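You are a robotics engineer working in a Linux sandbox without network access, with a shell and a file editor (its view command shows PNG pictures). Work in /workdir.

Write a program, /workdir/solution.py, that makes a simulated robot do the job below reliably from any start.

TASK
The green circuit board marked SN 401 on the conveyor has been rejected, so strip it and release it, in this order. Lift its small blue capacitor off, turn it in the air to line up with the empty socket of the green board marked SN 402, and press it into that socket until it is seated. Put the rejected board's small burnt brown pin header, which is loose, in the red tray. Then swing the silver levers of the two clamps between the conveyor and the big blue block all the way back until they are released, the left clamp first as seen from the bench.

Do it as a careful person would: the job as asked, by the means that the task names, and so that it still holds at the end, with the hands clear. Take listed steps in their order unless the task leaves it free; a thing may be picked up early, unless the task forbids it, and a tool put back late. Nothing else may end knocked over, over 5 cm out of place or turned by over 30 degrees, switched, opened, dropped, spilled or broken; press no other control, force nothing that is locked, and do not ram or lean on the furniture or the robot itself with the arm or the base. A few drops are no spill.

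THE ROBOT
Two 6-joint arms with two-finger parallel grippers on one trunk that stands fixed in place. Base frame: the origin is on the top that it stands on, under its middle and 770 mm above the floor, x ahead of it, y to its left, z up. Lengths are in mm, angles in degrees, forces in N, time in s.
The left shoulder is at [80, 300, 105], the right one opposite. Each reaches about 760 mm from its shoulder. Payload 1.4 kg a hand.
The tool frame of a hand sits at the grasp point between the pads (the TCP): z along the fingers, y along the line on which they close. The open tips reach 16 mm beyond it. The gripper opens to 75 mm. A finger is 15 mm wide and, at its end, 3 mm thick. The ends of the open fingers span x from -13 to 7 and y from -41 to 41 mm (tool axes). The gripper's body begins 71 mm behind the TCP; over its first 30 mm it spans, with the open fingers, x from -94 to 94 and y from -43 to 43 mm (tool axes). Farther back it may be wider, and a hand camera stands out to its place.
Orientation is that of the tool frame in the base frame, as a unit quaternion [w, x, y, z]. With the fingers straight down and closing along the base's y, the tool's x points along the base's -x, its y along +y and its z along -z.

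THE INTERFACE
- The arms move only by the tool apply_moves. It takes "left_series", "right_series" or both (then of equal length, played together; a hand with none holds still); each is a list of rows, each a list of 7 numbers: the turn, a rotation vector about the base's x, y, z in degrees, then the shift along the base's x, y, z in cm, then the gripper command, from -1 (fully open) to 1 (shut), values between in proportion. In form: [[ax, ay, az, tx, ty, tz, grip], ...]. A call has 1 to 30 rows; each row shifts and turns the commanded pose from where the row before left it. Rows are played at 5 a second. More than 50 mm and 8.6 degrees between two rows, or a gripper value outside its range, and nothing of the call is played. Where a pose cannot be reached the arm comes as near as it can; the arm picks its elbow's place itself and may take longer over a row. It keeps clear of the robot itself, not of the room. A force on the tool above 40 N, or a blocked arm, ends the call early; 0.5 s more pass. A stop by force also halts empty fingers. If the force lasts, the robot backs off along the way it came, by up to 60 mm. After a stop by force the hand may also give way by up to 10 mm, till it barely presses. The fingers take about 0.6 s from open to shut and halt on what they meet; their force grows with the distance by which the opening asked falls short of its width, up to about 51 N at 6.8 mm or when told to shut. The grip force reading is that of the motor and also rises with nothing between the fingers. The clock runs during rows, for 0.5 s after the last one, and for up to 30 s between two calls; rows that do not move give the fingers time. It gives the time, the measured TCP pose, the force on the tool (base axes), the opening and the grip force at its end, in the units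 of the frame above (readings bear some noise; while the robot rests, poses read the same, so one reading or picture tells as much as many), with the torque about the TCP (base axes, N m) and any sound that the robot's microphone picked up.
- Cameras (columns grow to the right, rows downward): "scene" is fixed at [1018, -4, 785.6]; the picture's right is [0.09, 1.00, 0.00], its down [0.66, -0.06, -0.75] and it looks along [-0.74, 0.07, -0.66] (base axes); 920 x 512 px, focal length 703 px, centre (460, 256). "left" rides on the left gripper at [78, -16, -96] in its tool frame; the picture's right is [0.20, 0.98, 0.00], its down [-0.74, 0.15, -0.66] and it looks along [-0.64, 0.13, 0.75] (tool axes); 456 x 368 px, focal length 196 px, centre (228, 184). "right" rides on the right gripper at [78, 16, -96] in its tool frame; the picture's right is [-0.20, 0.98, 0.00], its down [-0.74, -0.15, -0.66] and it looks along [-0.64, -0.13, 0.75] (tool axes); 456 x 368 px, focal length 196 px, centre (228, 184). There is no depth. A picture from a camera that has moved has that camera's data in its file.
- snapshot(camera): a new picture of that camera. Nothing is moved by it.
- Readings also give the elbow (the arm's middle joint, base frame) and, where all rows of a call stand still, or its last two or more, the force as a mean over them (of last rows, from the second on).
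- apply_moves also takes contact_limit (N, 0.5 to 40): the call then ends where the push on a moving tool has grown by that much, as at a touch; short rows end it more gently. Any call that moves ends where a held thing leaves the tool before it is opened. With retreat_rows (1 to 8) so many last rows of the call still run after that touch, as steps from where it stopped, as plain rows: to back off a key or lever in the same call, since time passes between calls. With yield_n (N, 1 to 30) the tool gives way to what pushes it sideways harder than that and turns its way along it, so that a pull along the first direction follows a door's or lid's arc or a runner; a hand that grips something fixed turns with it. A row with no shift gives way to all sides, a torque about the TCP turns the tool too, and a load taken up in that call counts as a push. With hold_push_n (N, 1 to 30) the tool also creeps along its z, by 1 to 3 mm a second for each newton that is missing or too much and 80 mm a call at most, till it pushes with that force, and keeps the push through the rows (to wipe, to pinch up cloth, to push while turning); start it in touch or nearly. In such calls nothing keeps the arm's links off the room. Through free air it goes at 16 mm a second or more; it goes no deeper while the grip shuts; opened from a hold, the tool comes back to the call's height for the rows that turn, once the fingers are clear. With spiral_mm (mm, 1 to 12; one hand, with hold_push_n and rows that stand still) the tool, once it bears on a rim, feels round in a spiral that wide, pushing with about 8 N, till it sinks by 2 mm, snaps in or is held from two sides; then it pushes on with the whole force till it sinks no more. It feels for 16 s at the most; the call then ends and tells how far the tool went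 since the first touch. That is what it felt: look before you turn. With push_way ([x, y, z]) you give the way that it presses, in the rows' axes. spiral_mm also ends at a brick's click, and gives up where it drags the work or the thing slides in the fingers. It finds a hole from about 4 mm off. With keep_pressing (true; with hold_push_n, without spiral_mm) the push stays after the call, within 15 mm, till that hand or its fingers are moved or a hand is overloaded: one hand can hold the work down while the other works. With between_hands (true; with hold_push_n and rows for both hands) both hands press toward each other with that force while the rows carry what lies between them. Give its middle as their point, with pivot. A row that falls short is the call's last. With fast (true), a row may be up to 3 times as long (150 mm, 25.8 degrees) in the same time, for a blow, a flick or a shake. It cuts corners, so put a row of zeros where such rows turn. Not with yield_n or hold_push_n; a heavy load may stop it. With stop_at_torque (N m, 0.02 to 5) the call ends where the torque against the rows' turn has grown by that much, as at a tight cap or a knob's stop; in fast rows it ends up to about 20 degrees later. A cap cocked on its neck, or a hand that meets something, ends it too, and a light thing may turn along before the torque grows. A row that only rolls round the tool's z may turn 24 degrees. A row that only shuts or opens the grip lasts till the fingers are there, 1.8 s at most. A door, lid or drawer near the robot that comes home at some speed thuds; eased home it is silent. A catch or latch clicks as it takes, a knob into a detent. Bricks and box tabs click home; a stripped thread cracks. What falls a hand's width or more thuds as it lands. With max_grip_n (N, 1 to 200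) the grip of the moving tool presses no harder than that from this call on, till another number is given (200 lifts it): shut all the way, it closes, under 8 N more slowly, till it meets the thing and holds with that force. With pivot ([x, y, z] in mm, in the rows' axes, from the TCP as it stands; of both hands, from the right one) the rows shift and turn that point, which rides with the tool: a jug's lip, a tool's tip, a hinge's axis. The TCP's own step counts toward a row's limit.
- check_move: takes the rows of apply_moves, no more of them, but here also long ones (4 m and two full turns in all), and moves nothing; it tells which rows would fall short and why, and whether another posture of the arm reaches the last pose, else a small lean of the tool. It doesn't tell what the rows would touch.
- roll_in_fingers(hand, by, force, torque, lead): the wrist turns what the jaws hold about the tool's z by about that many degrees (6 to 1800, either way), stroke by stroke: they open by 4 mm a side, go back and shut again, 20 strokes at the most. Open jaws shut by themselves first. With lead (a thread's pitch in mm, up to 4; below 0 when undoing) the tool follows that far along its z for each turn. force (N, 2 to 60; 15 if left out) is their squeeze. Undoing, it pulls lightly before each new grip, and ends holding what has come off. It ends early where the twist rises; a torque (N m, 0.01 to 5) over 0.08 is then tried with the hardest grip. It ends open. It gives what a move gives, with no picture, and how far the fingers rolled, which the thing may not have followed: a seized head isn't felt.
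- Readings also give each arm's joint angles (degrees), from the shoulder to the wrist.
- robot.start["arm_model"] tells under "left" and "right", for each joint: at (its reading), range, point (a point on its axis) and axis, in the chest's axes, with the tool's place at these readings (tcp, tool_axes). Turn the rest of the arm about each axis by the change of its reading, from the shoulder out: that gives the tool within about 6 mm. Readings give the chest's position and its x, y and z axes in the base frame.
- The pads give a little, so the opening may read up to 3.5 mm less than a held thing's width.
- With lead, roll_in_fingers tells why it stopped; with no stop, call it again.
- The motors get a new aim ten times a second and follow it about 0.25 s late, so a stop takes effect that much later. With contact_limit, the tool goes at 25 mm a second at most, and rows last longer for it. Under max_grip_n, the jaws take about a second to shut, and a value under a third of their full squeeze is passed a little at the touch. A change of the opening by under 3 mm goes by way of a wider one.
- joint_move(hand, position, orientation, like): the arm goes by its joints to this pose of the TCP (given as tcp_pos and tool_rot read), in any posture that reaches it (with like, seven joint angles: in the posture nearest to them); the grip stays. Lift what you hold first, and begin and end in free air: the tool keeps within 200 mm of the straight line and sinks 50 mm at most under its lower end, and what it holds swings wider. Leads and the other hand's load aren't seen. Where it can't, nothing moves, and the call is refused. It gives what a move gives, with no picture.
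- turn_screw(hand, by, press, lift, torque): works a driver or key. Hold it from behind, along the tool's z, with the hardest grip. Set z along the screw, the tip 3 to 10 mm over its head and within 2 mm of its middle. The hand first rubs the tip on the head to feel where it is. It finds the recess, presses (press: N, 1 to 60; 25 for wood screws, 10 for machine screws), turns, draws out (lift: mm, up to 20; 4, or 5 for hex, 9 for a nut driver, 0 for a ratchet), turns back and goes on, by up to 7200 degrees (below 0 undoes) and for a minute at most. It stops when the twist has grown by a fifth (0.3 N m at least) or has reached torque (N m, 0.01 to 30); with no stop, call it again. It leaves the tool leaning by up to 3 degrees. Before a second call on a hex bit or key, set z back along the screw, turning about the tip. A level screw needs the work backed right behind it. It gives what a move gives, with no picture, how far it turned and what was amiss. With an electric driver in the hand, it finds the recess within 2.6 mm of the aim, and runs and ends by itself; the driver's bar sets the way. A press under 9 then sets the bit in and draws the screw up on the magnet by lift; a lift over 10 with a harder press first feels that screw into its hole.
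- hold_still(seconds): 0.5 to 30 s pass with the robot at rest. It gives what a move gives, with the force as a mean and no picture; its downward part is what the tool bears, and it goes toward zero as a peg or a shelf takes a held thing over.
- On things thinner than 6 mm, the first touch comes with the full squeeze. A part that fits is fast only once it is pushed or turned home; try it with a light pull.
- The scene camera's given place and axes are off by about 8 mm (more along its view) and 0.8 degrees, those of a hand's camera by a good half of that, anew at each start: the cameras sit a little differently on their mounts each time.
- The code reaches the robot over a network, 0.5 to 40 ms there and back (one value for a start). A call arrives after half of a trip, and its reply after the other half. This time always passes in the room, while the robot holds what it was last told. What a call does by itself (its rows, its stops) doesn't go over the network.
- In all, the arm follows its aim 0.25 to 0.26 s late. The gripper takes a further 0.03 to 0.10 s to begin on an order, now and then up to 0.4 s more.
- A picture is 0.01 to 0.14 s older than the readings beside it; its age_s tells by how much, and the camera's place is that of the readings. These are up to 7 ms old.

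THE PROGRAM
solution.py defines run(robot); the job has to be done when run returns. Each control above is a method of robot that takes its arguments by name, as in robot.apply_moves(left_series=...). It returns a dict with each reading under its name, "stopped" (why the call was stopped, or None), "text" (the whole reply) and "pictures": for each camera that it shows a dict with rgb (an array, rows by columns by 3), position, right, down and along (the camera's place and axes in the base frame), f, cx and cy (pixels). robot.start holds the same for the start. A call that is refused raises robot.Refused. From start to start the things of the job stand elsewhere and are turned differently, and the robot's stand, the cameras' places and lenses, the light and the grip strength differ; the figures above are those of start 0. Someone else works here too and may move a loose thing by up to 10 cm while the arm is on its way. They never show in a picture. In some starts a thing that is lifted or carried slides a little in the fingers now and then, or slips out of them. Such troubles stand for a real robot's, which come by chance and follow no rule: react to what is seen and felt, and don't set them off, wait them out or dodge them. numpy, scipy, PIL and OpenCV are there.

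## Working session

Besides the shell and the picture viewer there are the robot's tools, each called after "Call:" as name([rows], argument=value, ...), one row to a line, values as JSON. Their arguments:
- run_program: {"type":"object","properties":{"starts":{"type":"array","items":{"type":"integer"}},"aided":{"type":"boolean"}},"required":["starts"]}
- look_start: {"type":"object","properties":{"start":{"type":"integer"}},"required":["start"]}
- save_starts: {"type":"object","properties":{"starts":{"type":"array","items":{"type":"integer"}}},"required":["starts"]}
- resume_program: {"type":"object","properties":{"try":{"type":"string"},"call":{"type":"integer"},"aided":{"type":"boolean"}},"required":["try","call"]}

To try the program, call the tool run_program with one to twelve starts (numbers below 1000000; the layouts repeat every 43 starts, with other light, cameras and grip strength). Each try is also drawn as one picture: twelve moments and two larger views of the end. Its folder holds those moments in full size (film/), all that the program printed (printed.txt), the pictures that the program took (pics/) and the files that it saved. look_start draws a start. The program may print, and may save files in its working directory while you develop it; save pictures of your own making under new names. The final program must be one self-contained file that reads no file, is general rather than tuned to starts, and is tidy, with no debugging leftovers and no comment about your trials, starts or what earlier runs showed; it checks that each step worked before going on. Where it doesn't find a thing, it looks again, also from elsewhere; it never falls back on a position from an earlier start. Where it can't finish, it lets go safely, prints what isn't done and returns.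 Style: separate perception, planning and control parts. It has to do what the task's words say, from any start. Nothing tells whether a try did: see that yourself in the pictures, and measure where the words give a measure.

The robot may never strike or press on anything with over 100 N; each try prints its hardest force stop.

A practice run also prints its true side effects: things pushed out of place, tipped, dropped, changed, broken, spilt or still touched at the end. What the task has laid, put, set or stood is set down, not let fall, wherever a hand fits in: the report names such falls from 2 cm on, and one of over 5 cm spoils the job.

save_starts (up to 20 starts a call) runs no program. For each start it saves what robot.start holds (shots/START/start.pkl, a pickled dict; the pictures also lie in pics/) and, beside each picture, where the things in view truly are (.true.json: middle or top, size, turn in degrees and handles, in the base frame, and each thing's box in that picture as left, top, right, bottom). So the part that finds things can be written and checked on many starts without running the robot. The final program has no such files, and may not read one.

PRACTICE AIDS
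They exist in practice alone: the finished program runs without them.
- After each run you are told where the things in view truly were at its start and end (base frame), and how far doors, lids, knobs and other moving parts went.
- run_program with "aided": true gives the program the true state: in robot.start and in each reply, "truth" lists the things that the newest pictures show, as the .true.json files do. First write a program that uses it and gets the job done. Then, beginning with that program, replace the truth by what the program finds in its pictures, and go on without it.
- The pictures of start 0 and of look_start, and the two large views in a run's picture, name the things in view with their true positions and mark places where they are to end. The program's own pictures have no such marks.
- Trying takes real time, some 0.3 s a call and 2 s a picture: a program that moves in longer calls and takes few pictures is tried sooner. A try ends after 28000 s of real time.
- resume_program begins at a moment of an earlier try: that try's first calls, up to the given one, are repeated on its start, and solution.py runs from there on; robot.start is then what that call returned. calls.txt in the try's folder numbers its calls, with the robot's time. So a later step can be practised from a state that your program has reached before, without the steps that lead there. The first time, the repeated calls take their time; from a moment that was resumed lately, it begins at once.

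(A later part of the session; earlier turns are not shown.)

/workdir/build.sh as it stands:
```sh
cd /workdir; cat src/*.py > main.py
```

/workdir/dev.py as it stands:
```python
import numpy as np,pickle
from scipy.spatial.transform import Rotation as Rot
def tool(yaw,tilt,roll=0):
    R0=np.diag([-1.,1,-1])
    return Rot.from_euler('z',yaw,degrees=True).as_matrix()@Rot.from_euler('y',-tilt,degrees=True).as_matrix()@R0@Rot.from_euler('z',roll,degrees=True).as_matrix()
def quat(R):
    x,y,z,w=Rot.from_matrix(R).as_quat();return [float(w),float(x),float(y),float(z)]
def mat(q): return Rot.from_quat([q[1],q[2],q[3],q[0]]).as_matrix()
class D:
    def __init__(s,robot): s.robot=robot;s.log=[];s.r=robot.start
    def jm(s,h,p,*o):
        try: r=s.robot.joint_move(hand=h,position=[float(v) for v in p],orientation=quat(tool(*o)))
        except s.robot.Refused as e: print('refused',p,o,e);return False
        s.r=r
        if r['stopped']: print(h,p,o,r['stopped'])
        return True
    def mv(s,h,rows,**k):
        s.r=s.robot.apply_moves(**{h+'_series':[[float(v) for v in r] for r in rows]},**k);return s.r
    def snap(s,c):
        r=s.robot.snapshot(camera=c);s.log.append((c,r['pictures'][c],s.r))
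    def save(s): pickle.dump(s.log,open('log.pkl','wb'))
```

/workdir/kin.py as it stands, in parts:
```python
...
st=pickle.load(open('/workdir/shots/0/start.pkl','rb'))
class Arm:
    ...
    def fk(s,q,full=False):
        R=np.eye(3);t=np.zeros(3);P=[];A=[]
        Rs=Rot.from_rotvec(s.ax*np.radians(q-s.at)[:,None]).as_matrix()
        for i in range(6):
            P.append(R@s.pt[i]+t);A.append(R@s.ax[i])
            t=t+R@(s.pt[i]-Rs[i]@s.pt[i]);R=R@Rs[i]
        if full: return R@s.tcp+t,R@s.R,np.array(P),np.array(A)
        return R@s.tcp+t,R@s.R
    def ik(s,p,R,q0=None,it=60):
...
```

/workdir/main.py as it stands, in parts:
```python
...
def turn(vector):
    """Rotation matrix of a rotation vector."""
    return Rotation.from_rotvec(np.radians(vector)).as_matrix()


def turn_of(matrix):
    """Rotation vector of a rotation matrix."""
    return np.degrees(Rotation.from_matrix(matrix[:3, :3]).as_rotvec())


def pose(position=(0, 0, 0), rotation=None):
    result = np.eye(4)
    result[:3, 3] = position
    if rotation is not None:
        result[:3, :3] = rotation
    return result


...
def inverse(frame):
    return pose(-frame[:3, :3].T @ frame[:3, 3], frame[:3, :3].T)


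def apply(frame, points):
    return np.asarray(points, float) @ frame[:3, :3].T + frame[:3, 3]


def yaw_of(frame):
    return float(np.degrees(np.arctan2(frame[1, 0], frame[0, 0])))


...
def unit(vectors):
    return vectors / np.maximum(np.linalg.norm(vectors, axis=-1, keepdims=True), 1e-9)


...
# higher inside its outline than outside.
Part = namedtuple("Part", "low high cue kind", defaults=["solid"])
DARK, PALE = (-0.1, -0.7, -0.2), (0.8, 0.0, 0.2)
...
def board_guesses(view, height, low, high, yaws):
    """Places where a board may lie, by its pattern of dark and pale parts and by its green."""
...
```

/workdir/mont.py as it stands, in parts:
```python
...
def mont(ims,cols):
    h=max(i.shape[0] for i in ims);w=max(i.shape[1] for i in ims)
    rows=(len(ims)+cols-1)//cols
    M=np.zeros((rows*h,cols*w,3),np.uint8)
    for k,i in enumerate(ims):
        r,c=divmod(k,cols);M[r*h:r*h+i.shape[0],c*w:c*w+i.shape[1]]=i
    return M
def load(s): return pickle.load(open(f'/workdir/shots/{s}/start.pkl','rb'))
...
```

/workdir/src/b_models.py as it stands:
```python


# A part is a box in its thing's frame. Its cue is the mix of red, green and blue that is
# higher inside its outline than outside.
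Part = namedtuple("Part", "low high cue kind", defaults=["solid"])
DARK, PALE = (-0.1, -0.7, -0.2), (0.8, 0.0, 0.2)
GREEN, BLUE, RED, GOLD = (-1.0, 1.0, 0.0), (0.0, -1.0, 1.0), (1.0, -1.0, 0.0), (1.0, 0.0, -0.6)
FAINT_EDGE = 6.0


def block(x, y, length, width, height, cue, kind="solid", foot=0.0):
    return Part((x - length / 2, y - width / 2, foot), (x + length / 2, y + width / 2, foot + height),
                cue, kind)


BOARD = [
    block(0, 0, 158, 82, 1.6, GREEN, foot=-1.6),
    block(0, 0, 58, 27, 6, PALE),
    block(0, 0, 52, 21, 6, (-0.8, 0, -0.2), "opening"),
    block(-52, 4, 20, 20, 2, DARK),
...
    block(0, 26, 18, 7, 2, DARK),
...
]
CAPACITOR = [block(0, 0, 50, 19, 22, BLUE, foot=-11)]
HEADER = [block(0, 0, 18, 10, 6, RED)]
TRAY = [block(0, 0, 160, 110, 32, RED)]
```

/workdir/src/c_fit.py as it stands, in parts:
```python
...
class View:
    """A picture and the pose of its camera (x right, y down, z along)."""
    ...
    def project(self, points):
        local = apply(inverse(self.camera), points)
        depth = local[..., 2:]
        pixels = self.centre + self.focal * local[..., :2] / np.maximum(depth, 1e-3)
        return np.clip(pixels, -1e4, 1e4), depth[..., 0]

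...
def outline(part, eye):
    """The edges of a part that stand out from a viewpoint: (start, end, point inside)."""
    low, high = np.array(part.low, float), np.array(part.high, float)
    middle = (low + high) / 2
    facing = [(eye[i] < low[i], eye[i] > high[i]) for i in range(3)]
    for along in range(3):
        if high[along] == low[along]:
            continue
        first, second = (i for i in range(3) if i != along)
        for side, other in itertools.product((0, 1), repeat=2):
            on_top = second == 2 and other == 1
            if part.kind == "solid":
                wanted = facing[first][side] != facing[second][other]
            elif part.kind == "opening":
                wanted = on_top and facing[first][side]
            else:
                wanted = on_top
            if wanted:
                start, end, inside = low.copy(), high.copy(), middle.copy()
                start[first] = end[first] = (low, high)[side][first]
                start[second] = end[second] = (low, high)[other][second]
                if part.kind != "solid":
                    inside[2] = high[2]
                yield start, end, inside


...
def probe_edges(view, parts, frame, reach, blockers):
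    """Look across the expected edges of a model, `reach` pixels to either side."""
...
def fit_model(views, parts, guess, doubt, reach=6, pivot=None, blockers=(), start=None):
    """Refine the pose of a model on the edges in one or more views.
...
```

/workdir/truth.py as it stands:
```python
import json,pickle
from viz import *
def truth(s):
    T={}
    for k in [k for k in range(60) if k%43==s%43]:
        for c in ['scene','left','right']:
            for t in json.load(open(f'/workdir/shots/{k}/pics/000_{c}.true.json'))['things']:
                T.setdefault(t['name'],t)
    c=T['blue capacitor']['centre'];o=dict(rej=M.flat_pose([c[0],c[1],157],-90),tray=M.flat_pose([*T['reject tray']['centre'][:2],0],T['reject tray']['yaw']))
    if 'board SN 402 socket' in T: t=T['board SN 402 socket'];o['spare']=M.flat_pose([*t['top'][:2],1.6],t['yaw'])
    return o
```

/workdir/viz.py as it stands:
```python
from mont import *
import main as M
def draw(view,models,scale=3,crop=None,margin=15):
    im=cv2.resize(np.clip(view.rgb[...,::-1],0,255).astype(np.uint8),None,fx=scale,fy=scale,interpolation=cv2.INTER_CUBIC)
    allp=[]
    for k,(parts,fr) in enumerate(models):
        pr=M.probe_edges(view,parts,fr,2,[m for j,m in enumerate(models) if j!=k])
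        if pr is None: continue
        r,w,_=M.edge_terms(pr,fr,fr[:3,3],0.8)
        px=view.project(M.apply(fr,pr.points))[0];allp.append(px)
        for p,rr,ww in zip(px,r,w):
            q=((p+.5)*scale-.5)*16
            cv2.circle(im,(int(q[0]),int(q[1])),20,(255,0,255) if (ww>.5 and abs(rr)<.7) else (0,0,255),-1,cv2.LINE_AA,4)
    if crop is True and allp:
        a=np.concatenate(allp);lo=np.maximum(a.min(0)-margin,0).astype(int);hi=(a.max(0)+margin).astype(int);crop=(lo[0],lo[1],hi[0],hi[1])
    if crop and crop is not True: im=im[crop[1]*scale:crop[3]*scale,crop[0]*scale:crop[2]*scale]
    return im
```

```bash
cd /workdir
python3 - <<'E'
s=open('src/b_models.py').read()
s=s.replace('Part = namedtuple("Part", "low high cue kind", defaults=["solid"])','Part = namedtuple("Part", "low high cue kind inside", defaults=["solid", None])')
open('src/b_models.py','w').write(s)
s=open('src/c_fit.py').read()
s=s.replace('''    middle = (low + high) / 2
    facing''','''    if part.kind == "line":
        yield low, high, np.array(part.inside, float)
        return
    middle = (low + high) / 2
    facing''')
open('src/c_fit.py','w').write(s)
E
sh build.sh; cat > fing.py <<'E'
from truth import *
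from dev import mat
import glob
from scipy.optimize import least_squares
np.set_printoptions(precision=1,suppress=True,linewidth=150)
def mount(h):
    sg=1 if h=='left' else -1
    A=np.array([[.2*sg,.98,0],[-.74,.15*sg,-.66],[-.64,.13*sg,.75]]).T
    return M.pose([78.3,-16.3*sg,-96.3],M.Rotation.from_matrix(A).as_matrix())
L=pickle.load(open('runs/007_start0/log.pkl','rb'))
X=np.mean([M.inverse(M.pose(r['left_tcp_pos'],mat(r['left_tool_rot'])))@M.View(p).camera for c,p,r in L[:19]],0)
print(np.round(X,4).tolist())
X[:3,:3]=M.Rotation.from_matrix(X[:3,:3]).as_matrix()
def mkview(h,p):
    p=dict(p)
    if h=='right': p['rgb']=p['rgb'][:,::-1].copy()
    v=M.View(p);v.camera=X;return v
v=mkview('left',L[9][1])
pix=[[(60,190),(118,148),(197,50),(212,52),(213,100),(196,200)],[(625,280),(631,180),(652,130),(667,129),(740,245),(800,312)]]
dep=[[95,106,136,136,130,118],[118,130,141,141,111,100]]
V=[]
for f,dd in zip(pix,dep):
    u=(np.array(f)+.5)/4-.5+[120,135]
    V.append(M.apply(X,np.c_[(u-v.centre)/v.focal,np.ones(len(u))]*np.array(dd)[:,None]))
V=np.array(V)
def parts(V,w=75):
    o=[]
    for k,f in enumerate(V):
        f=f+[0,(1,-1)[k]*(75-w)/2,0];ins=(f[0]+f[-1])/2
        o+=[M.Part(a,b,M.DARK,'line',ins) for a,b in zip(f,f[1:])]
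    return o
data=[(0,mkview('left',L[i][1]),L[i][2]['left_gripper_width']) for i in (9,10,11)]
n=1;names=['s0']
for f in sorted(glob.glob('runs/0[01][09]_*/log.pkl')):
    Lg=pickle.load(open(f,'rb'))
    for h in ('left','right'):
        c,p,r=[e for e in Lg if e[0]==h][0];data.append((n,mkview(h,p),75));n+=1;names.append(f[5:-8]+h)
F=[None]*n
for i,v,w in data:
    if w==75:
        fs=[M.fit_model([v],parts(V),np.eye(4),[5,5,5,.5,.5,.5],10,start=M.pose([dx,dy,0])) for dx in(-8,0,8) for dy in (-8,0,8)]
        f=max(fs,key=lambda f:f.count);F[i]=f.pose
for rnd in range(4):
    obs=[]
    for i,v,w in data:
        P=parts(V,w);pr=M.probe_edges(v,P,F[i],4,[]);px=v.project(M.apply(F[i],pr.points))[0];c=np.sum(px*pr.normals,1)
        for wd in [2,1.5,1,.8,.8,.8,.8]:
            g=pr.offsets-c[:,None];pull=pr.response*np.exp(-.5*(g/wd)**2);m=pull.sum(1);c=c+(pull*g).sum(1)/(m+1e-9)
        a=np.array([P[j].low for j in pr.part]);b=np.array([P[j].high for j in pr.part])
        t=np.linalg.norm(pr.points-a,axis=1)/np.linalg.norm(b-a,axis=1);k=m>1
        obs.append((i,v,w,pr.part[k],t[k],pr.normals[k],c[k]))
    V0=V.copy()
    def res(x):
        Vx=x[:36].reshape(2,6,3);Y=x[36:].reshape(-1,6);o=[]
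        for i,v,w,pi,t,nn,c in obs:
            k=pi//5;j=pi%5;P=Vx[k,j]*(1-t[:,None])+Vx[k,j+1]*t[:,None];P[:,1]+=(1-2*k)*(75-w)/2
            o.append(np.sum(v.project(M.apply(M.pose(Y[i,:3],M.turn(Y[i,3:])),P))[0]*nn,1)-c)
        sym=[(Vx[0,2]+Vx[0,3])/2-(Vx[1,2]+Vx[1,3])/2*[1,-1,1]]
        return np.r_[np.concatenate(o)*2,(Y/[5,5,5,.4,.4,.4]).ravel(),(Vx-V0).ravel()/6,np.ravel(sym)/.3]
    s=least_squares(res,np.r_[V.ravel(),np.ravel([np.r_[f[:3,3],M.turn_of(f)] for f in F])],loss='soft_l1')
    V=s.x[:36].reshape(2,6,3);Y=s.x[36:].reshape(-1,6);F=[M.pose(y[:3],M.turn(y[3:])) for y in Y]
    print(np.median(np.abs(s.fun))/2)
print(V);print(Y);print(Y.mean(0),Y.std(0))
pickle.dump((V,X,dict(zip(names,F))),open('fing.pkl','wb'))
cv2.imwrite('v/m.png',mont([draw(v,[(parts(V,w),F[i])],3,(130,120,330,215)) for i,v,w in data[1:10]],3))
E
python3 fing.py
```

```text
[[0.2031, -0.7377, -0.6439, 78.172], [0.9791, 0.1531, 0.1335, -15.7657], [0.0001, -0.6576, 0.7534, -96.2697], [0.0, 0.0, 0.0, 1.0]]
0.07157026412085088
0.0680059510421529
0.06694024965909762
0.06542109758970582
[[[  6.2 -50.4 -26.8]
  [  6.  -45.  -13.3]
  [  5.8 -40.3  13.1]
  [  6.4 -37.5  13.7]
  [ -5.1 -37.5  13.2]
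  [-19.9 -37.6  -3.9]]

 [[-20.7  37.3  -6.8]
  [ -4.8  37.8  13.1]
  [  4.9  38.1  14.1]
  [  7.2  39.7  12.7]
  [  3.6  47.6 -10.1]
  [  2.8  58.2 -32.8]]]
[[ 0.7  0.6  0.9  0.1 -0.4 -0.1]
 [ 5.3 -0.5 -0.5 -0.1  0.1  0.6]
 [-3.4  5.5  4.5  0.1  0.4 -0. ]
 [-2.6 -1.2  3.4  0.2  0.1 -0.3]
 [ 1.8 -4.5  2.1  0.5 -0.4 -0.5]
 [-5.2  0.1  2.5 -0.   0.1  0.1]
 [ 0.6  2.4 -1.5  0.2 -0.1 -0. ]
 [-2.8 -9.2 -1.1 -0.2  0.1  0.3]
 [-0.8 -1.6 -0.8 -0.1  0.2 -0. ]
 [-1.4 -2.3 -1.4 -0.1 -0.   0. ]
 [-1.7  1.   0.1 -0.6 -0.9  0.1]
 [ 7.1  0.3 -5.2  0.2  0.4 -0.2]
 [ 2.3 -3.5 -4.1 -0.3 -0.1  0.1]]
[-0.  -1.  -0.1 -0.  -0.   0. ] [3.4 3.4 2.7 0.3 0.3 0.3]
```

```bash
cd /workdir; cat > armerr.py <<'E'
from truth import *
from dev import mat
from kin import Arm
import glob
np.set_printoptions(precision=1,suppress=True,linewidth=170)
V,X,FF=pickle.load(open('fing.pkl','rb'))
Sy=np.diag([1,-1,1,1.]);Sx=np.diag([-1,1,1,1.])
out=[]
for f in sorted(glob.glob('runs/0[01][09]_*/log.pkl')):
    Lg=pickle.load(open(f,'rb'));s=int(f.split('start')[1].split('/')[0]);T=truth(s);st=Lg[0][2]
    for h in ('left','right'):
        Xc=M.inverse(FF[f[5:-8]+h])@X
        if h=='right': Xc=Sy@Xc@Sx
        A=Arm(st['arm_model'][h],np.array(st['chest position']));E=np.eye(4)
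        for k,(c,p,r) in enumerate(Lg):
            if c!=h: continue
            v=M.View(p);v.usable[215:]=0
            read=M.pose(r[h+'_tcp_pos'],mat(r[h+'_tool_rot']));v.camera=read@Xc
            site='rej' if read[2,3]>200 else 'spare';B=T[site]
            best=None
            for pitch in (0,-4,4):
              for dz in (0,12):
                c0=v.camera.copy();ax=M.unit(np.cross([0,0,1],read[:3,2]+1e-3*read[:3,0]*-1))
                W=M.pose(read[:3,3]+[0,0,-dz],M.turn(ax*pitch))@M.pose(-read[:3,3]);v.camera=W@c0
                G=M.board_guesses(v,B[2,3],B[:2,3]-150,B[:2,3]+150,M.yaw_of(B)+np.arange(-10,11,5))[:1];v.camera=c0
                for g in G:
                    ft=M.fit_model([v],M.BOARD,B,[20,20,15,5,5,5],8,pivot=read[:3,3],start=M.inverse(W)@g)
                    if best is None or ft.count*ft.support>best.count*best.support: best=ft
            if best is None or best.support<.55 or best.count<60: print(s,h,k,site,'fail',best and (best.support,best.count));continue
            true=B@M.inverse(best.pose)@read
            q=np.array(r[h+'_joint angles'])[[0,1,3,4,5,6]];pp,RR=A.fk(q)
            qt,e=A.ik(true[:3,3],true[:3,:3],q)
            print(s,h[0],k,site[:3],f'{best.support:.2f}',best.count,'dp',true[:3,3]-read[:3,3],'dr',M.turn_of(true@M.inverse(read)),'dq',qt-q,'fk',round(np.linalg.norm(pp-read[:3,3]),1))
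            out.append((s,h,k,site,q,read,true,best,Xc,f))
pickle.dump(out,open('armerr.pkl','wb'))
E
python3 armerr.py > armerr.txt; grep -c fail armerr.txt; head -48 armerr.txt
```

```text
6
2 l 1 spa 0.74 143 dp [ -1.8 -11.9  -0.7] dr [-2.3 -2.4 -3.1] dq [ 2.7 -1.4  0.8 -2.7  0.5 -0.3] fk 0.3
2 l 2 spa 0.87 398 dp [ -1.8 -11.6   2.8] dr [-1.  -3.8 -2.6] dq [ 2.8 -1.4  1.3 -3.1  2.2 -0.3] fk 0.4
2 l 3 spa 0.87 398 dp [  0.2 -10.1   3.1] dr [-1.  -4.8 -2.2] dq [ 2.5 -2.4  2.1 -4.2  1.9 -0.1] fk 0.3
2 l 4 spa 0.90 484 dp [ -5.9 -12.4   4.6] dr [-0.6 -2.3 -2.3] dq [ 2.9 -0.3 -0.1 -1.1  1.8  0.4] fk 0.5
2 l 5 spa 0.92 402 dp [-3.6 -9.8 10.3] dr [-0.3 -4.5 -1.4] dq [ 3.9 -1.9  0.7 -2.2  4.  -0.4] fk 0.3
2 l 6 rej 0.68 330 dp [-0.9 -3.   8.1] dr [ 1.8 -4.2 -1. ] dq [ 1.2 -3.4  4.7 -4.4  2.1 -1.8] fk 0.2
2 l 7 rej 0.79 394 dp [-4.  -5.4 10.3] dr [ 1.8 -3.8 -1. ] dq [ 1.5 -2.6  3.2 -3.6  2.1 -2.2] fk 0.7
2 right 8 spare fail None
2 r 9 spa 0.88 401 dp [  4.5 -10.   -7.4] dr [-2.4  1.  -0.6] dq [-1.1  1.2 -0.3  1.7  0.3 -0.6] fk 0.2
2 r 10 spa 0.88 471 dp [  7.6 -10.5  -8.6] dr [-2.7  0.1 -0.5] dq [-1.2  1.   0.4  0.6  0.9 -1. ] fk 0.3
2 r 11 spa 0.90 430 dp [ 1.7 -9.  -7.7] dr [-3.1  1.9 -0.6] dq [-0.8  2.1 -1.8  3.5  0.6 -0.3] fk 0.3
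2 r 12 spa 0.87 455 dp [  5.3  -8.4 -12.8] dr [-2.6  1.6 -0.6] dq [-1.4  2.  -0.6  1.7 -0.5 -0.6] fk 0.6
17 l 1 spa 0.77 204 dp [-3.3 -0.7 -3.2] dr [-1.4  0.5 -0.2] dq [ 0.  -0.9  1.4 -1.3 -1.1 -0.3] fk 0.2
17 l 2 spa 0.94 447 dp [-0.5  0.1 -1.8] dr [-1.2  0.7 -0.5] dq [-0.8 -0.1  0.5 -0.4 -1.6 -0.9] fk 0.4
17 l 3 spa 0.88 482 dp [-1.1 -1.  -0.9] dr [-1.  -0.5 -0.2] dq [-0.2 -0.6  1.1 -1.  -0.9 -0.5] fk 0.4
17 l 4 spa 0.91 455 dp [-2.  -0.4 -2.9] dr [-0.6  1.  -0.1] dq [-0.3  0.1  0.3 -0.2 -1.1 -0.3] fk 0.2
17 l 5 spa 0.89 405 dp [-1.5 -0.3 -1.2] dr [-0.6  0.  -1. ] dq [-0.6 -0.5  0.8 -0.6 -1.6 -0.7] fk 0.3
17 l 6 rej 0.70 310 dp [-0.6  1.   1.4] dr [-0.1  0.  -0.2] dq [-0.1 -0.2  0.2  0.1 -0.3 -0.1] fk 1.0
17 l 7 rej 0.70 453 dp [-0.9 -1.1 -0.4] dr [ 0.   0.1 -0.8] dq [-0.1 -0.1  0.1  0.1 -0.7 -0.5] fk 0.6
17 right 8 spare fail None
17 r 9 spa 0.91 405 dp [-2.8  8.2 -4.8] dr [ 2.2 -1.9 -0.8] dq [ 1.  -1.4  4.1 -4.4  1.4  1.8] fk 0.5
17 r 10 spa 0.89 463 dp [-7.1  6.6 -6.5] dr [ 0.1 -1.  -1.1] dq [ 1.4 -2.1  5.3 -5.2  1.4  2.7] fk 0.4
17 r 11 spa 0.88 490 dp [-5.7  7.8 -1.3] dr [ 1.8 -0.6 -0.8] dq [ 1.3 -0.1  1.6 -3.3  1.2  1.7] fk 0.5
3 l 1 spa 1.00 98 dp [ 3.3 13.8 -4.6] dr [1.5 0.4 1.6] dq [-2.5 -0.1  1.6 -0.1  0.7 -0.9] fk 0.4
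3 l 2 spa 0.91 390 dp [ 3.8 12.4 -7.2] dr [3.1 2.5 1.7] dq [-2.   2.3 -1.1  2.7  0.2 -0.3] fk 0.3
3 l 3 spa 0.84 410 dp [ 1.9 11.8 -7.4] dr [2.8 3.2 2. ] dq [-1.7  2.5 -1.4  3.2  0.4  0.1] fk 0.2
3 l 4 spa 0.91 494 dp [ 8.1 14.2 -8.5] dr [3.5 1.1 1.7] dq [-2.2  1.9 -0.3  1.5  0.7 -0.6] fk 0.6
3 l 5 spa 0.85 382 dp [  4.5  12.6 -14.6] dr [2.8 2.7 1.4] dq [-2.5  2.6 -0.4  1.8 -0.8 -0.8] fk 0.3
3 l 6 rej 0.56 177 dp [-1.2  4.1 -7.9] dr [1.4 3.  1.6] dq [-0.3  3.  -3.8  4.   0.7  1.1] fk 0.7
3 l 7 rej 0.66 273 dp [  0.9   5.2 -10.4] dr [1.3 4.2 1.8] dq [-0.5  3.7 -4.7  5.1  0.7  1.2] fk 0.5
3 l 8 rej 0.64 383 dp [  3.9   4.3 -15.6] dr [1.2 3.9 1.3] dq [-0.7  3.4 -3.5  4.2  0.   0.8] fk 0.3
3 right 9 spare fail (0.028125, 9)
3 r 10 spa 0.89 402 dp [ 7.1 -6.2 -4.8] dr [-3.3 -2.   2.9] dq [ 0.1  1.3 -0.7  1.1  2.5 -3.7] fk 0.6
3 r 11 spa 0.92 479 dp [ 7.2 -7.6 -3.8] dr [-4.2 -1.7  2.7] dq [-0.2  0.9  0.1 -0.1  2.4 -4.3] fk 0.6
3 r 12 spa 0.89 413 dp [ 5.7 -3.6 -6.9] dr [-2.7 -2.3  2.5] dq [ 0.4  1.8 -1.8  2.1  3.  -3.3] fk 0.6
3 r 13 spa 0.88 451 dp [ 6.7 -6.9 -9.1] dr [-3.5 -2.5  1.4] dq [-0.2  1.4 -0.1  0.3  1.8 -4. ] fk 0.7
3 r 14 rej 0.68 441 dp [ 3.8  0.3 -8.1] dr [-4.2 -1.   0.7] dq [ 0.7  3.2 -4.9  3.5  2.3 -3.1] fk 0.4
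6 l 1 spa 0.90 423 dp [-0.8 -2.9 -4.1] dr [ 1.  -0.7  1. ] dq [ 1.   1.   0.  -0.7  1.   2.1] fk 0.4
6 l 2 spa 0.90 422 dp [-0.2 -0.2 -1.3] dr [0.5 0.2 0.8] dq [ 0.3  0.3  0.  -0.   0.6  1. ] fk 0.4
6 l 3 spa 0.80 373 dp [-1.  -0.9 -0.4] dr [ 0.  -0.6  0.9] dq [ 0.3 -1.1  1.2 -1.4  0.3  1.3] fk 0.2
6 l 4 spa 0.92 466 dp [-0.9  0.3 -1.5] dr [-0.2  0.3  1.1] dq [-0.1  0.3 -0.   0.4 -0.1  1.2] fk 0.2
6 l 5 spa 0.91 485 dp [-1.2 -0.5 -1. ] dr [0.2 0.2 0.8] dq [0.9 0.  0.  0.2 1.3 1. ] fk 0.4
6 l 6 rej 0.70 310 dp [-0.9 -1.4 -0.5] dr [0.7 0.2 0.6] dq [ 0.6  3.1 -6.3  3.6  1.2  0.5] fk 0.7
6 l 7 rej 0.67 440 dp [-0.6 -2.1 -2.2] dr [0.6 0.6 0.3] dq [ 0.5  1.  -1.6  1.4  0.8  0.2] fk 0.5
6 right 8 spare fail None
6 r 9 spa 0.90 484 dp [-4.3  4.5 -0.4] dr [ 0.6 -1.4  0.6] dq [ 0.9 -0.4  1.4 -2.2  0.8 -0.6] fk 0.3
6 r 10 rej 0.70 474 dp [-1.3  2.3  2.3] dr [-0.2 -1.2  0.1] dq [ 0.5 -1.6  2.9 -2.3  0.9 -0.3] fk 0.3
7 l 1 spa 0.86 442 dp [ 1.8 -0.7 -4.1] dr [-0.4 -0.5 -2.5] dq [ 0.4 -0.1  0.8 -1.4  0.3 -2.2] fk 0.5
```

```bash
cd /workdir; ls; wc -l src/*.py *.py
```

```text
__pycache__
armerr.pkl
armerr.py
armerr.txt
ba.py
build.sh
cams007.pkl
dev.py
fing.pkl
fing.py
kin.py
main.py
mont.py
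pics
rej_scene.pkl
runs
shots
solution.py
src
start0
summ.py
sweep.py
t1.py
t2.py
truth.py
v
viz.py
   52 src/a_geometry.py
   30 src/b_models.py
  176 src/c_fit.py
   69 src/d_search.py
   35 armerr.py
   53 ba.py
   21 dev.py
   65 fing.py
   34 kin.py
  327 main.py
   14 mont.py
   27 solution.py
   14 summ.py
   32 sweep.py
   20 t1.py
   17 t2.py
   11 truth.py
   17 viz.py
 1014 total
```

```bash
cd /workdir; cat src/a_geometry.py src/b_models.py src/c_fit.py src/d_search.py
```

```text
import itertools
from collections import namedtuple

import cv2
import numpy as np
from scipy.spatial.transform import Rotation

# --------------------------------------------------------------------------------------
# Geometry: poses are 4 x 4 matrices, lengths are in mm, angles in degrees.
# --------------------------------------------------------------------------------------


def turn(vector):
    """Rotation matrix of a rotation vector."""
    return Rotation.from_rotvec(np.radians(vector)).as_matrix()


def turn_of(matrix):
    """Rotation vector of a rotation matrix."""
    return np.degrees(Rotation.from_matrix(matrix[:3, :3]).as_rotvec())


def pose(position=(0, 0, 0), rotation=None):
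    result = np.eye(4)
    result[:3, 3] = position
    if rotation is not None:
        result[:3, :3] = rotation
    return result


def flat_pose(position, yaw=0.0):
    return pose(position, turn([0, 0, yaw]))


def inverse(frame):
    return pose(-frame[:3, :3].T @ frame[:3, 3], frame[:3, :3].T)


def apply(frame, points):
    return np.asarray(points, float) @ frame[:3, :3].T + frame[:3, 3]


def yaw_of(frame):
    return float(np.degrees(np.arctan2(frame[1, 0], frame[0, 0])))


def wrap(angle, period=360.0):
    return (angle + period / 2) % period - period / 2


def unit(vectors):
    return vectors / np.maximum(np.linalg.norm(vectors, axis=-1, keepdims=True), 1e-9)


# A part is a box in its thing's frame. Its cue is the mix of red, green and blue that is
# higher inside its outline than outside.
Part = namedtuple("Part", "low high cue kind inside", defaults=["solid", None])
DARK, PALE = (-0.1, -0.7, -0.2), (0.8, 0.0, 0.2)
GREEN, BLUE, RED, GOLD = (-1.0, 1.0, 0.0), (0.0, -1.0, 1.0), (1.0, -1.0, 0.0), (1.0, 0.0, -0.6)
FAINT_EDGE = 6.0


def block(x, y, length, width, height, cue, kind="solid", foot=0.0):
    return Part((x - length / 2, y - width / 2, foot), (x + length / 2, y + width / 2, foot + height),
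                cue, kind)


BOARD = [
    block(0, 0, 158, 82, 1.6, GREEN, foot=-1.6),
    block(0, 0, 58, 27, 6, PALE),
    block(0, 0, 52, 21, 6, (-0.8, 0, -0.2), "opening"),
    block(-52, 4, 20, 20, 2, DARK),
    block(-50, -22, 16, 6.7, 2, DARK),
    block(0, 26, 18, 7, 2, DARK),
    block(52.2, 16, 21.8, 8.8, 2, DARK),
    block(52.2, -4, 21.8, 8.8, 2, DARK),
    block(50.9, -28, 44.8, 13.5, 0, PALE, "print"),
    block(-15.3, -38, 64.8, 5.6, 0, GOLD, "print"),
]
CAPACITOR = [block(0, 0, 50, 19, 22, BLUE, foot=-11)]
HEADER = [block(0, 0, 18, 10, 6, RED)]
TRAY = [block(0, 0, 160, 110, 32, RED)]


def balance(rgb):
    """Take out the colour cast, going by the pale surfaces, most of which are grey."""
    colours = rgb[::4, ::4].reshape(-1, 3)
    light = colours.sum(1)
    pale = (light > np.percentile(light, 55)) & (colours.max(1) < 250)
    pale &= np.ptp(colours, axis=1) < 0.25 * colours.max(1)
    if pale.sum() < 100:
        return rgb
    return rgb / np.median(3 * colours[pale] / light[pale, None], axis=0)


class View:
    """A picture and the pose of its camera (x right, y down, z along)."""

    def __init__(self, picture):
        self.rgb = balance(np.asarray(picture["rgb"], np.float32))
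        axes = np.array([picture["right"], picture["down"], picture["along"]], float).T
        self.camera = pose(picture["position"], Rotation.from_matrix(axes).as_matrix())
        self.focal = float(picture["f"])
        self.centre = np.array([picture["cx"], picture["cy"]], float) - 0.5
        self.usable = np.ones(self.rgb.shape[:2], np.uint8)

    def project(self, points):
        local = apply(inverse(self.camera), points)
        depth = local[..., 2:]
        pixels = self.centre + self.focal * local[..., :2] / np.maximum(depth, 1e-3)
        return np.clip(pixels, -1e4, 1e4), depth[..., 0]

    def sample(self, image, pixels):
        pixels = np.asarray(pixels, np.float32)
        return cv2.remap(image, pixels, None, cv2.INTER_LINEAR, borderMode=cv2.BORDER_REPLICATE)

    def shows(self, pixels, depth, margin=2):
        height, width = self.usable.shape
        inside = (depth > 10) & np.all(
            (pixels >= margin) & (pixels <= [width - 1 - margin, height - 1 - margin]), -1)
        index = np.where(inside[..., None], np.rint(pixels), 0).astype(int)
        return inside & (self.usable[index[..., 1], index[..., 0]] > 0)


def outline(part, eye):
    """The edges of a part that stand out from a viewpoint: (start, end, point inside)."""
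    low, high = np.array(part.low, float), np.array(part.high, float)
    if part.kind == "line":
        yield low, high, np.array(part.inside, float)
        return
    middle = (low + high) / 2
    facing = [(eye[i] < low[i], eye[i] > high[i]) for i in range(3)]
    for along in range(3):
        if high[along] == low[along]:
            continue
        first, second = (i for i in range(3) if i != along)
        for side, other in itertools.product((0, 1), repeat=2):
            on_top = second == 2 and other == 1
            if part.kind == "solid":
                wanted = facing[first][side] != facing[second][other]
            elif part.kind == "opening":
                wanted = on_top and facing[first][side]
            else:
                wanted = on_top
            if wanted:
                start, end, inside = low.copy(), high.copy(), middle.copy()
                start[first] = end[first] = (low, high)[side][first]
                start[second] = end[second] = (low, high)[other][second]
                if part.kind != "solid":
                    inside[2] = high[2]
                yield start, end, inside


def hidden(points, eye, parts):
    """Which points lie behind one of the solid parts."""
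    ray = points - eye
    ray[np.abs(ray) < 1e-9] = 1e-9
    result = np.zeros(len(points), bool)
    for part in parts:
        if part.kind == "solid":
            low = (np.array(part.low) + 0.2 - eye) / ray
            high = (np.array(part.high) - 0.2 - eye) / ray
            enter, leave = np.minimum(low, high).max(1), np.maximum(low, high).min(1)
            result |= (enter < leave) & (enter > 0) & (enter < 1)
    return result


Probes = namedtuple("Probes", "view points normals offsets response part")
Fit = namedtuple("Fit", "pose support count spread")


def probe_edges(view, parts, frame, reach, blockers):
    """Look across the expected edges of a model, `reach` pixels to either side."""
    eye = apply(inverse(frame), view.camera[:3, 3])
    points, tangents, insides, owners = [], [], [], []
    for index, part in enumerate(parts):
        for start, end, inside in outline(part, eye):
            ends, depth = view.project(apply(frame, [start, end]))
            length = np.linalg.norm(ends[1] - ends[0]) if depth.min() > 10 else 300
            count = int(min(length / 2.5, 60))
            if count < 1:
                continue
            margin = max(0.08, min(0.4, 1.5 / length))
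            steps = np.linspace(margin, 1 - margin, count) if count > 1 else np.array([0.5])
            points.append(start + steps[:, None] * (end - start))
            tangents += [unit(end - start)] * count
            insides += [inside] * count
            owners += [index] * count
    if not points:
        return None
    points, owners = np.concatenate(points), np.array(owners)
    pixels, depth = view.project(apply(frame, points))
    keep = view.shows(pixels, depth) & ~hidden(points, eye, parts)
    for other_parts, other in blockers:
        into = inverse(other) @ frame
        keep &= ~hidden(apply(into, points), apply(into, eye), other_parts)
    if keep.sum() < 3:
        return None
    points, pixels, depth, owners = points[keep], pixels[keep], depth[keep], owners[keep]
    along = unit(view.project(apply(frame, points + np.array(tangents)[keep]))[0] - pixels)
    normals = along[:, ::-1] * [1, -1]
    inward = view.project(apply(frame, points + 0.1 * (np.array(insides)[keep] - points)))[0]
    normals *= np.where(np.sum((inward - pixels) * normals, 1) < 0, -1, 1)[:, None]

    steps = np.arange(-reach - 2, reach + 2.01, 0.5)
    line = pixels[:, None] + steps[:, None] * normals[:, None]
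    colours = sum(view.sample(view.rgb, line + k * along[:, None]) for k in (-1, 0, 1)) / 3
    cues = np.array([part.cue for part in parts], np.float32)[owners]
    profile = np.einsum("nmc,nc->nm", colours, cues)
    slope = cv2.filter2D(profile, -1, np.array([[-1, -2, -2, 0, 2, 2, 1]], np.float32) / 10)
    slope = np.maximum(slope[:, 4:-4], 0) ** 2
    slope *= view.shows(line[:, 4:-4], depth[:, None], margin=1)
    response = slope / (slope.max(1, keepdims=True) + FAINT_EDGE ** 2)
    offsets = steps[4:-4] + np.sum(pixels * normals, 1)[:, None]
    return Probes(view, points, normals, offsets, response, owners)


def edge_terms(probes, frame, pivot, width):
    """Residuals, weights and derivatives of the probed edges at a pose."""
    view = probes.view
    world = apply(frame, probes.points)
    pixels, depth = view.project(world)
    gaps = probes.offsets - np.sum(pixels * probes.normals, 1)[:, None]
    pull = probes.response * np.exp(-0.5 * (gaps / width) ** 2)
    mass = pull.sum(1)
    residual = (pull * gaps).sum(1) / (mass + 1e-9) * (1 + min(0.7, 0.5 / width ** 2))
    weight = mass ** 2 / (mass ** 2 + 1)
    lean = -np.sum((pixels - view.centre) * probes.normals, 1) / view.focal
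    rate = (np.c_[probes.normals, lean] * (view.focal / depth)[:, None]) @ view.camera[:3, :3].T
    return residual, weight, np.c_[rate, np.radians(np.cross(world - pivot, rate))]


def fit_model(views, parts, guess, doubt, reach=6, pivot=None, blockers=(), start=None):
    """Refine the pose of a model on the edges in one or more views.

    `doubt` is how far the guess may be off: along x, y, z and about x, y, z at `pivot`.
    The result tells the share of edges that were met, their number and the doubt left.
    """
    pivot = guess[:3, 3] if pivot is None else np.asarray(pivot, float)
    prior = np.diag(1 / np.asarray(doubt, float) ** 2)
    frame = guess if start is None else start
    widths = [reach / 1.5 ** k for k in range(1, 9) if reach / 1.5 ** k > 1.1] + [1.0, 0.8, 0.8]
    for width in widths:
        probed = [probe_edges(view, parts, frame, np.ceil(2.5 * width), blockers) for view in views]
        probed = [probes for probes in probed if probes is not None]
        if not probed:
            return Fit(guess, 0.0, 0, np.asarray(doubt, float))
        for _ in range(4):
            terms = [edge_terms(probes, frame, pivot, width) for probes in probed]
            residual, weight, rates = (np.concatenate(term) for term in zip(*terms))
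            weighted = rates.T * weight / (1.2 * width) ** 2
            moved = frame @ inverse(guess)
            drift = np.r_[apply(moved, pivot) - pivot, turn_of(moved)]
            information = weighted @ rates + prior
            step = np.linalg.solve(information, weighted @ residual - prior @ drift)
            frame = pose(pivot + step[:3], turn(step[3:])) @ pose(-pivot) @ frame
    met = (weight > 0.5) & (np.abs(residual) < 0.7)
    return Fit(frame, float(met.mean()), int(met.sum()), np.sqrt(np.diag(np.linalg.inv(information))))


Plan = namedtuple("Plan", "rgb seen corner cell")


def plan_view(view, height, low, high, cell):
    """The picture laid onto a level plane, between two corners; x runs along the columns."""
    xs, ys = np.meshgrid(np.arange(low[0], high[0], cell), np.arange(low[1], high[1], cell))
    pixels, depth = view.project(np.stack([xs, ys, np.full(xs.shape, float(height))], -1))
    seen = view.shows(pixels, depth, margin=1)
    grain = cell * view.focal / np.median(depth[seen]) if seen.any() else 1
    smooth = cv2.GaussianBlur(view.rgb, (0, 0), max(0.4, 0.35 * grain))
    return Plan(view.sample(smooth, pixels), seen, np.array(low, float), cell)


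def tint(rgb, cue):
    """How strongly a colour shows, whatever the brightness."""
    return rgb @ np.array(cue, np.float32) / (rgb.max(-1) + 25)


def paint(patches, yaw, cell, radius):
    """A turned pattern of (part, value) patches on a ground of zero."""
    fine = 4
    size = 2 * radius + 1
    canvas = np.zeros((size * fine, size * fine), np.float32)
    for part, value in patches:
        (x0, y0, _), (x1, y1, _) = part.low, part.high
        corners = apply(flat_pose((0, 0, 0), yaw), [[x0, y0, 0], [x1, y0, 0], [x1, y1, 0], [x0, y1, 0]])
        corners = (corners[:, :2] / cell + radius + 0.5) * fine - 0.5
        cv2.fillConvexPoly(canvas, np.rint(corners * 16).astype(np.int32), float(value), shift=4)
    return cv2.resize(canvas, (size, size), interpolation=cv2.INTER_AREA)


def match_pattern(plan, layers, yaws, height, count):
    """The likeliest poses of a pattern. Each layer is an image of the plan and its patches."""
    extent = max(np.hypot(*part.high[:2]) for _, patches in layers for part, _ in patches)
    radius = int(extent / plan.cell) + 1
    best = np.full(plan.seen.shape, -np.inf, np.float32)
    best_yaw = np.zeros(plan.seen.shape)
    for yaw in yaws:
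        score = 0
        for image, patches in layers:
            pattern = paint(patches, yaw, plan.cell, radius)
            score = score + cv2.filter2D(image * plan.seen, -1, pattern / np.abs(pattern).sum(),
                                         borderType=cv2.BORDER_CONSTANT)
        best_yaw[score > best] = yaw
        best = np.maximum(best, score)
    found = []
    for _ in range(count):
        row, column = np.unravel_index(np.argmax(best), best.shape)
        place = plan.corner + plan.cell * np.array([column, row])
        found.append((float(best[row, column]), flat_pose([*place, height], best_yaw[row, column])))
        cv2.circle(best, (int(column), int(row)), max(2, radius // 4), -np.inf, -1)
    return found


def board_guesses(view, height, low, high, yaws):
    """Places where a board may lie, by its pattern of dark and pale parts and by its green."""
    plan = plan_view(view, height, low, high, 2.5)
    green = np.clip((tint(plan.rgb, (-0.8, 1, -0.2)) - 0.03) / 0.1, 0, 1)
    light = np.log(plan.rgb @ np.array([0.4, 0.5, 0.1], np.float32) + 20)
    relief = (light - cv2.medianBlur((40 * light).astype(np.uint8), 15) / np.float32(40)) * plan.seen
    relief = np.clip(relief / (np.sqrt(cv2.GaussianBlur(relief ** 2, (0, 0), 8)) + 0.05), -1.5, 1.5)
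    shape = [(block(0, 0, 182, 106, 0, GREEN), -1), (BOARD[0], 1)] + [(part, 0) for part in BOARD[1:]]
    marks = [(part._replace(low=np.subtract(part.low, 4), high=np.add(part.high, 4)), 0.4)
             for part in BOARD if part.cue == DARK]
    marks += [(part, {DARK: -1, PALE: 0.7, GOLD: 0.3}.get(part.cue, 0)) for part in BOARD[1:]]
    guesses = match_pattern(plan, [(green, shape), (relief, marks)], yaws, height, 3)
    return [guess for score, guess in guesses if score > 0.15]
```

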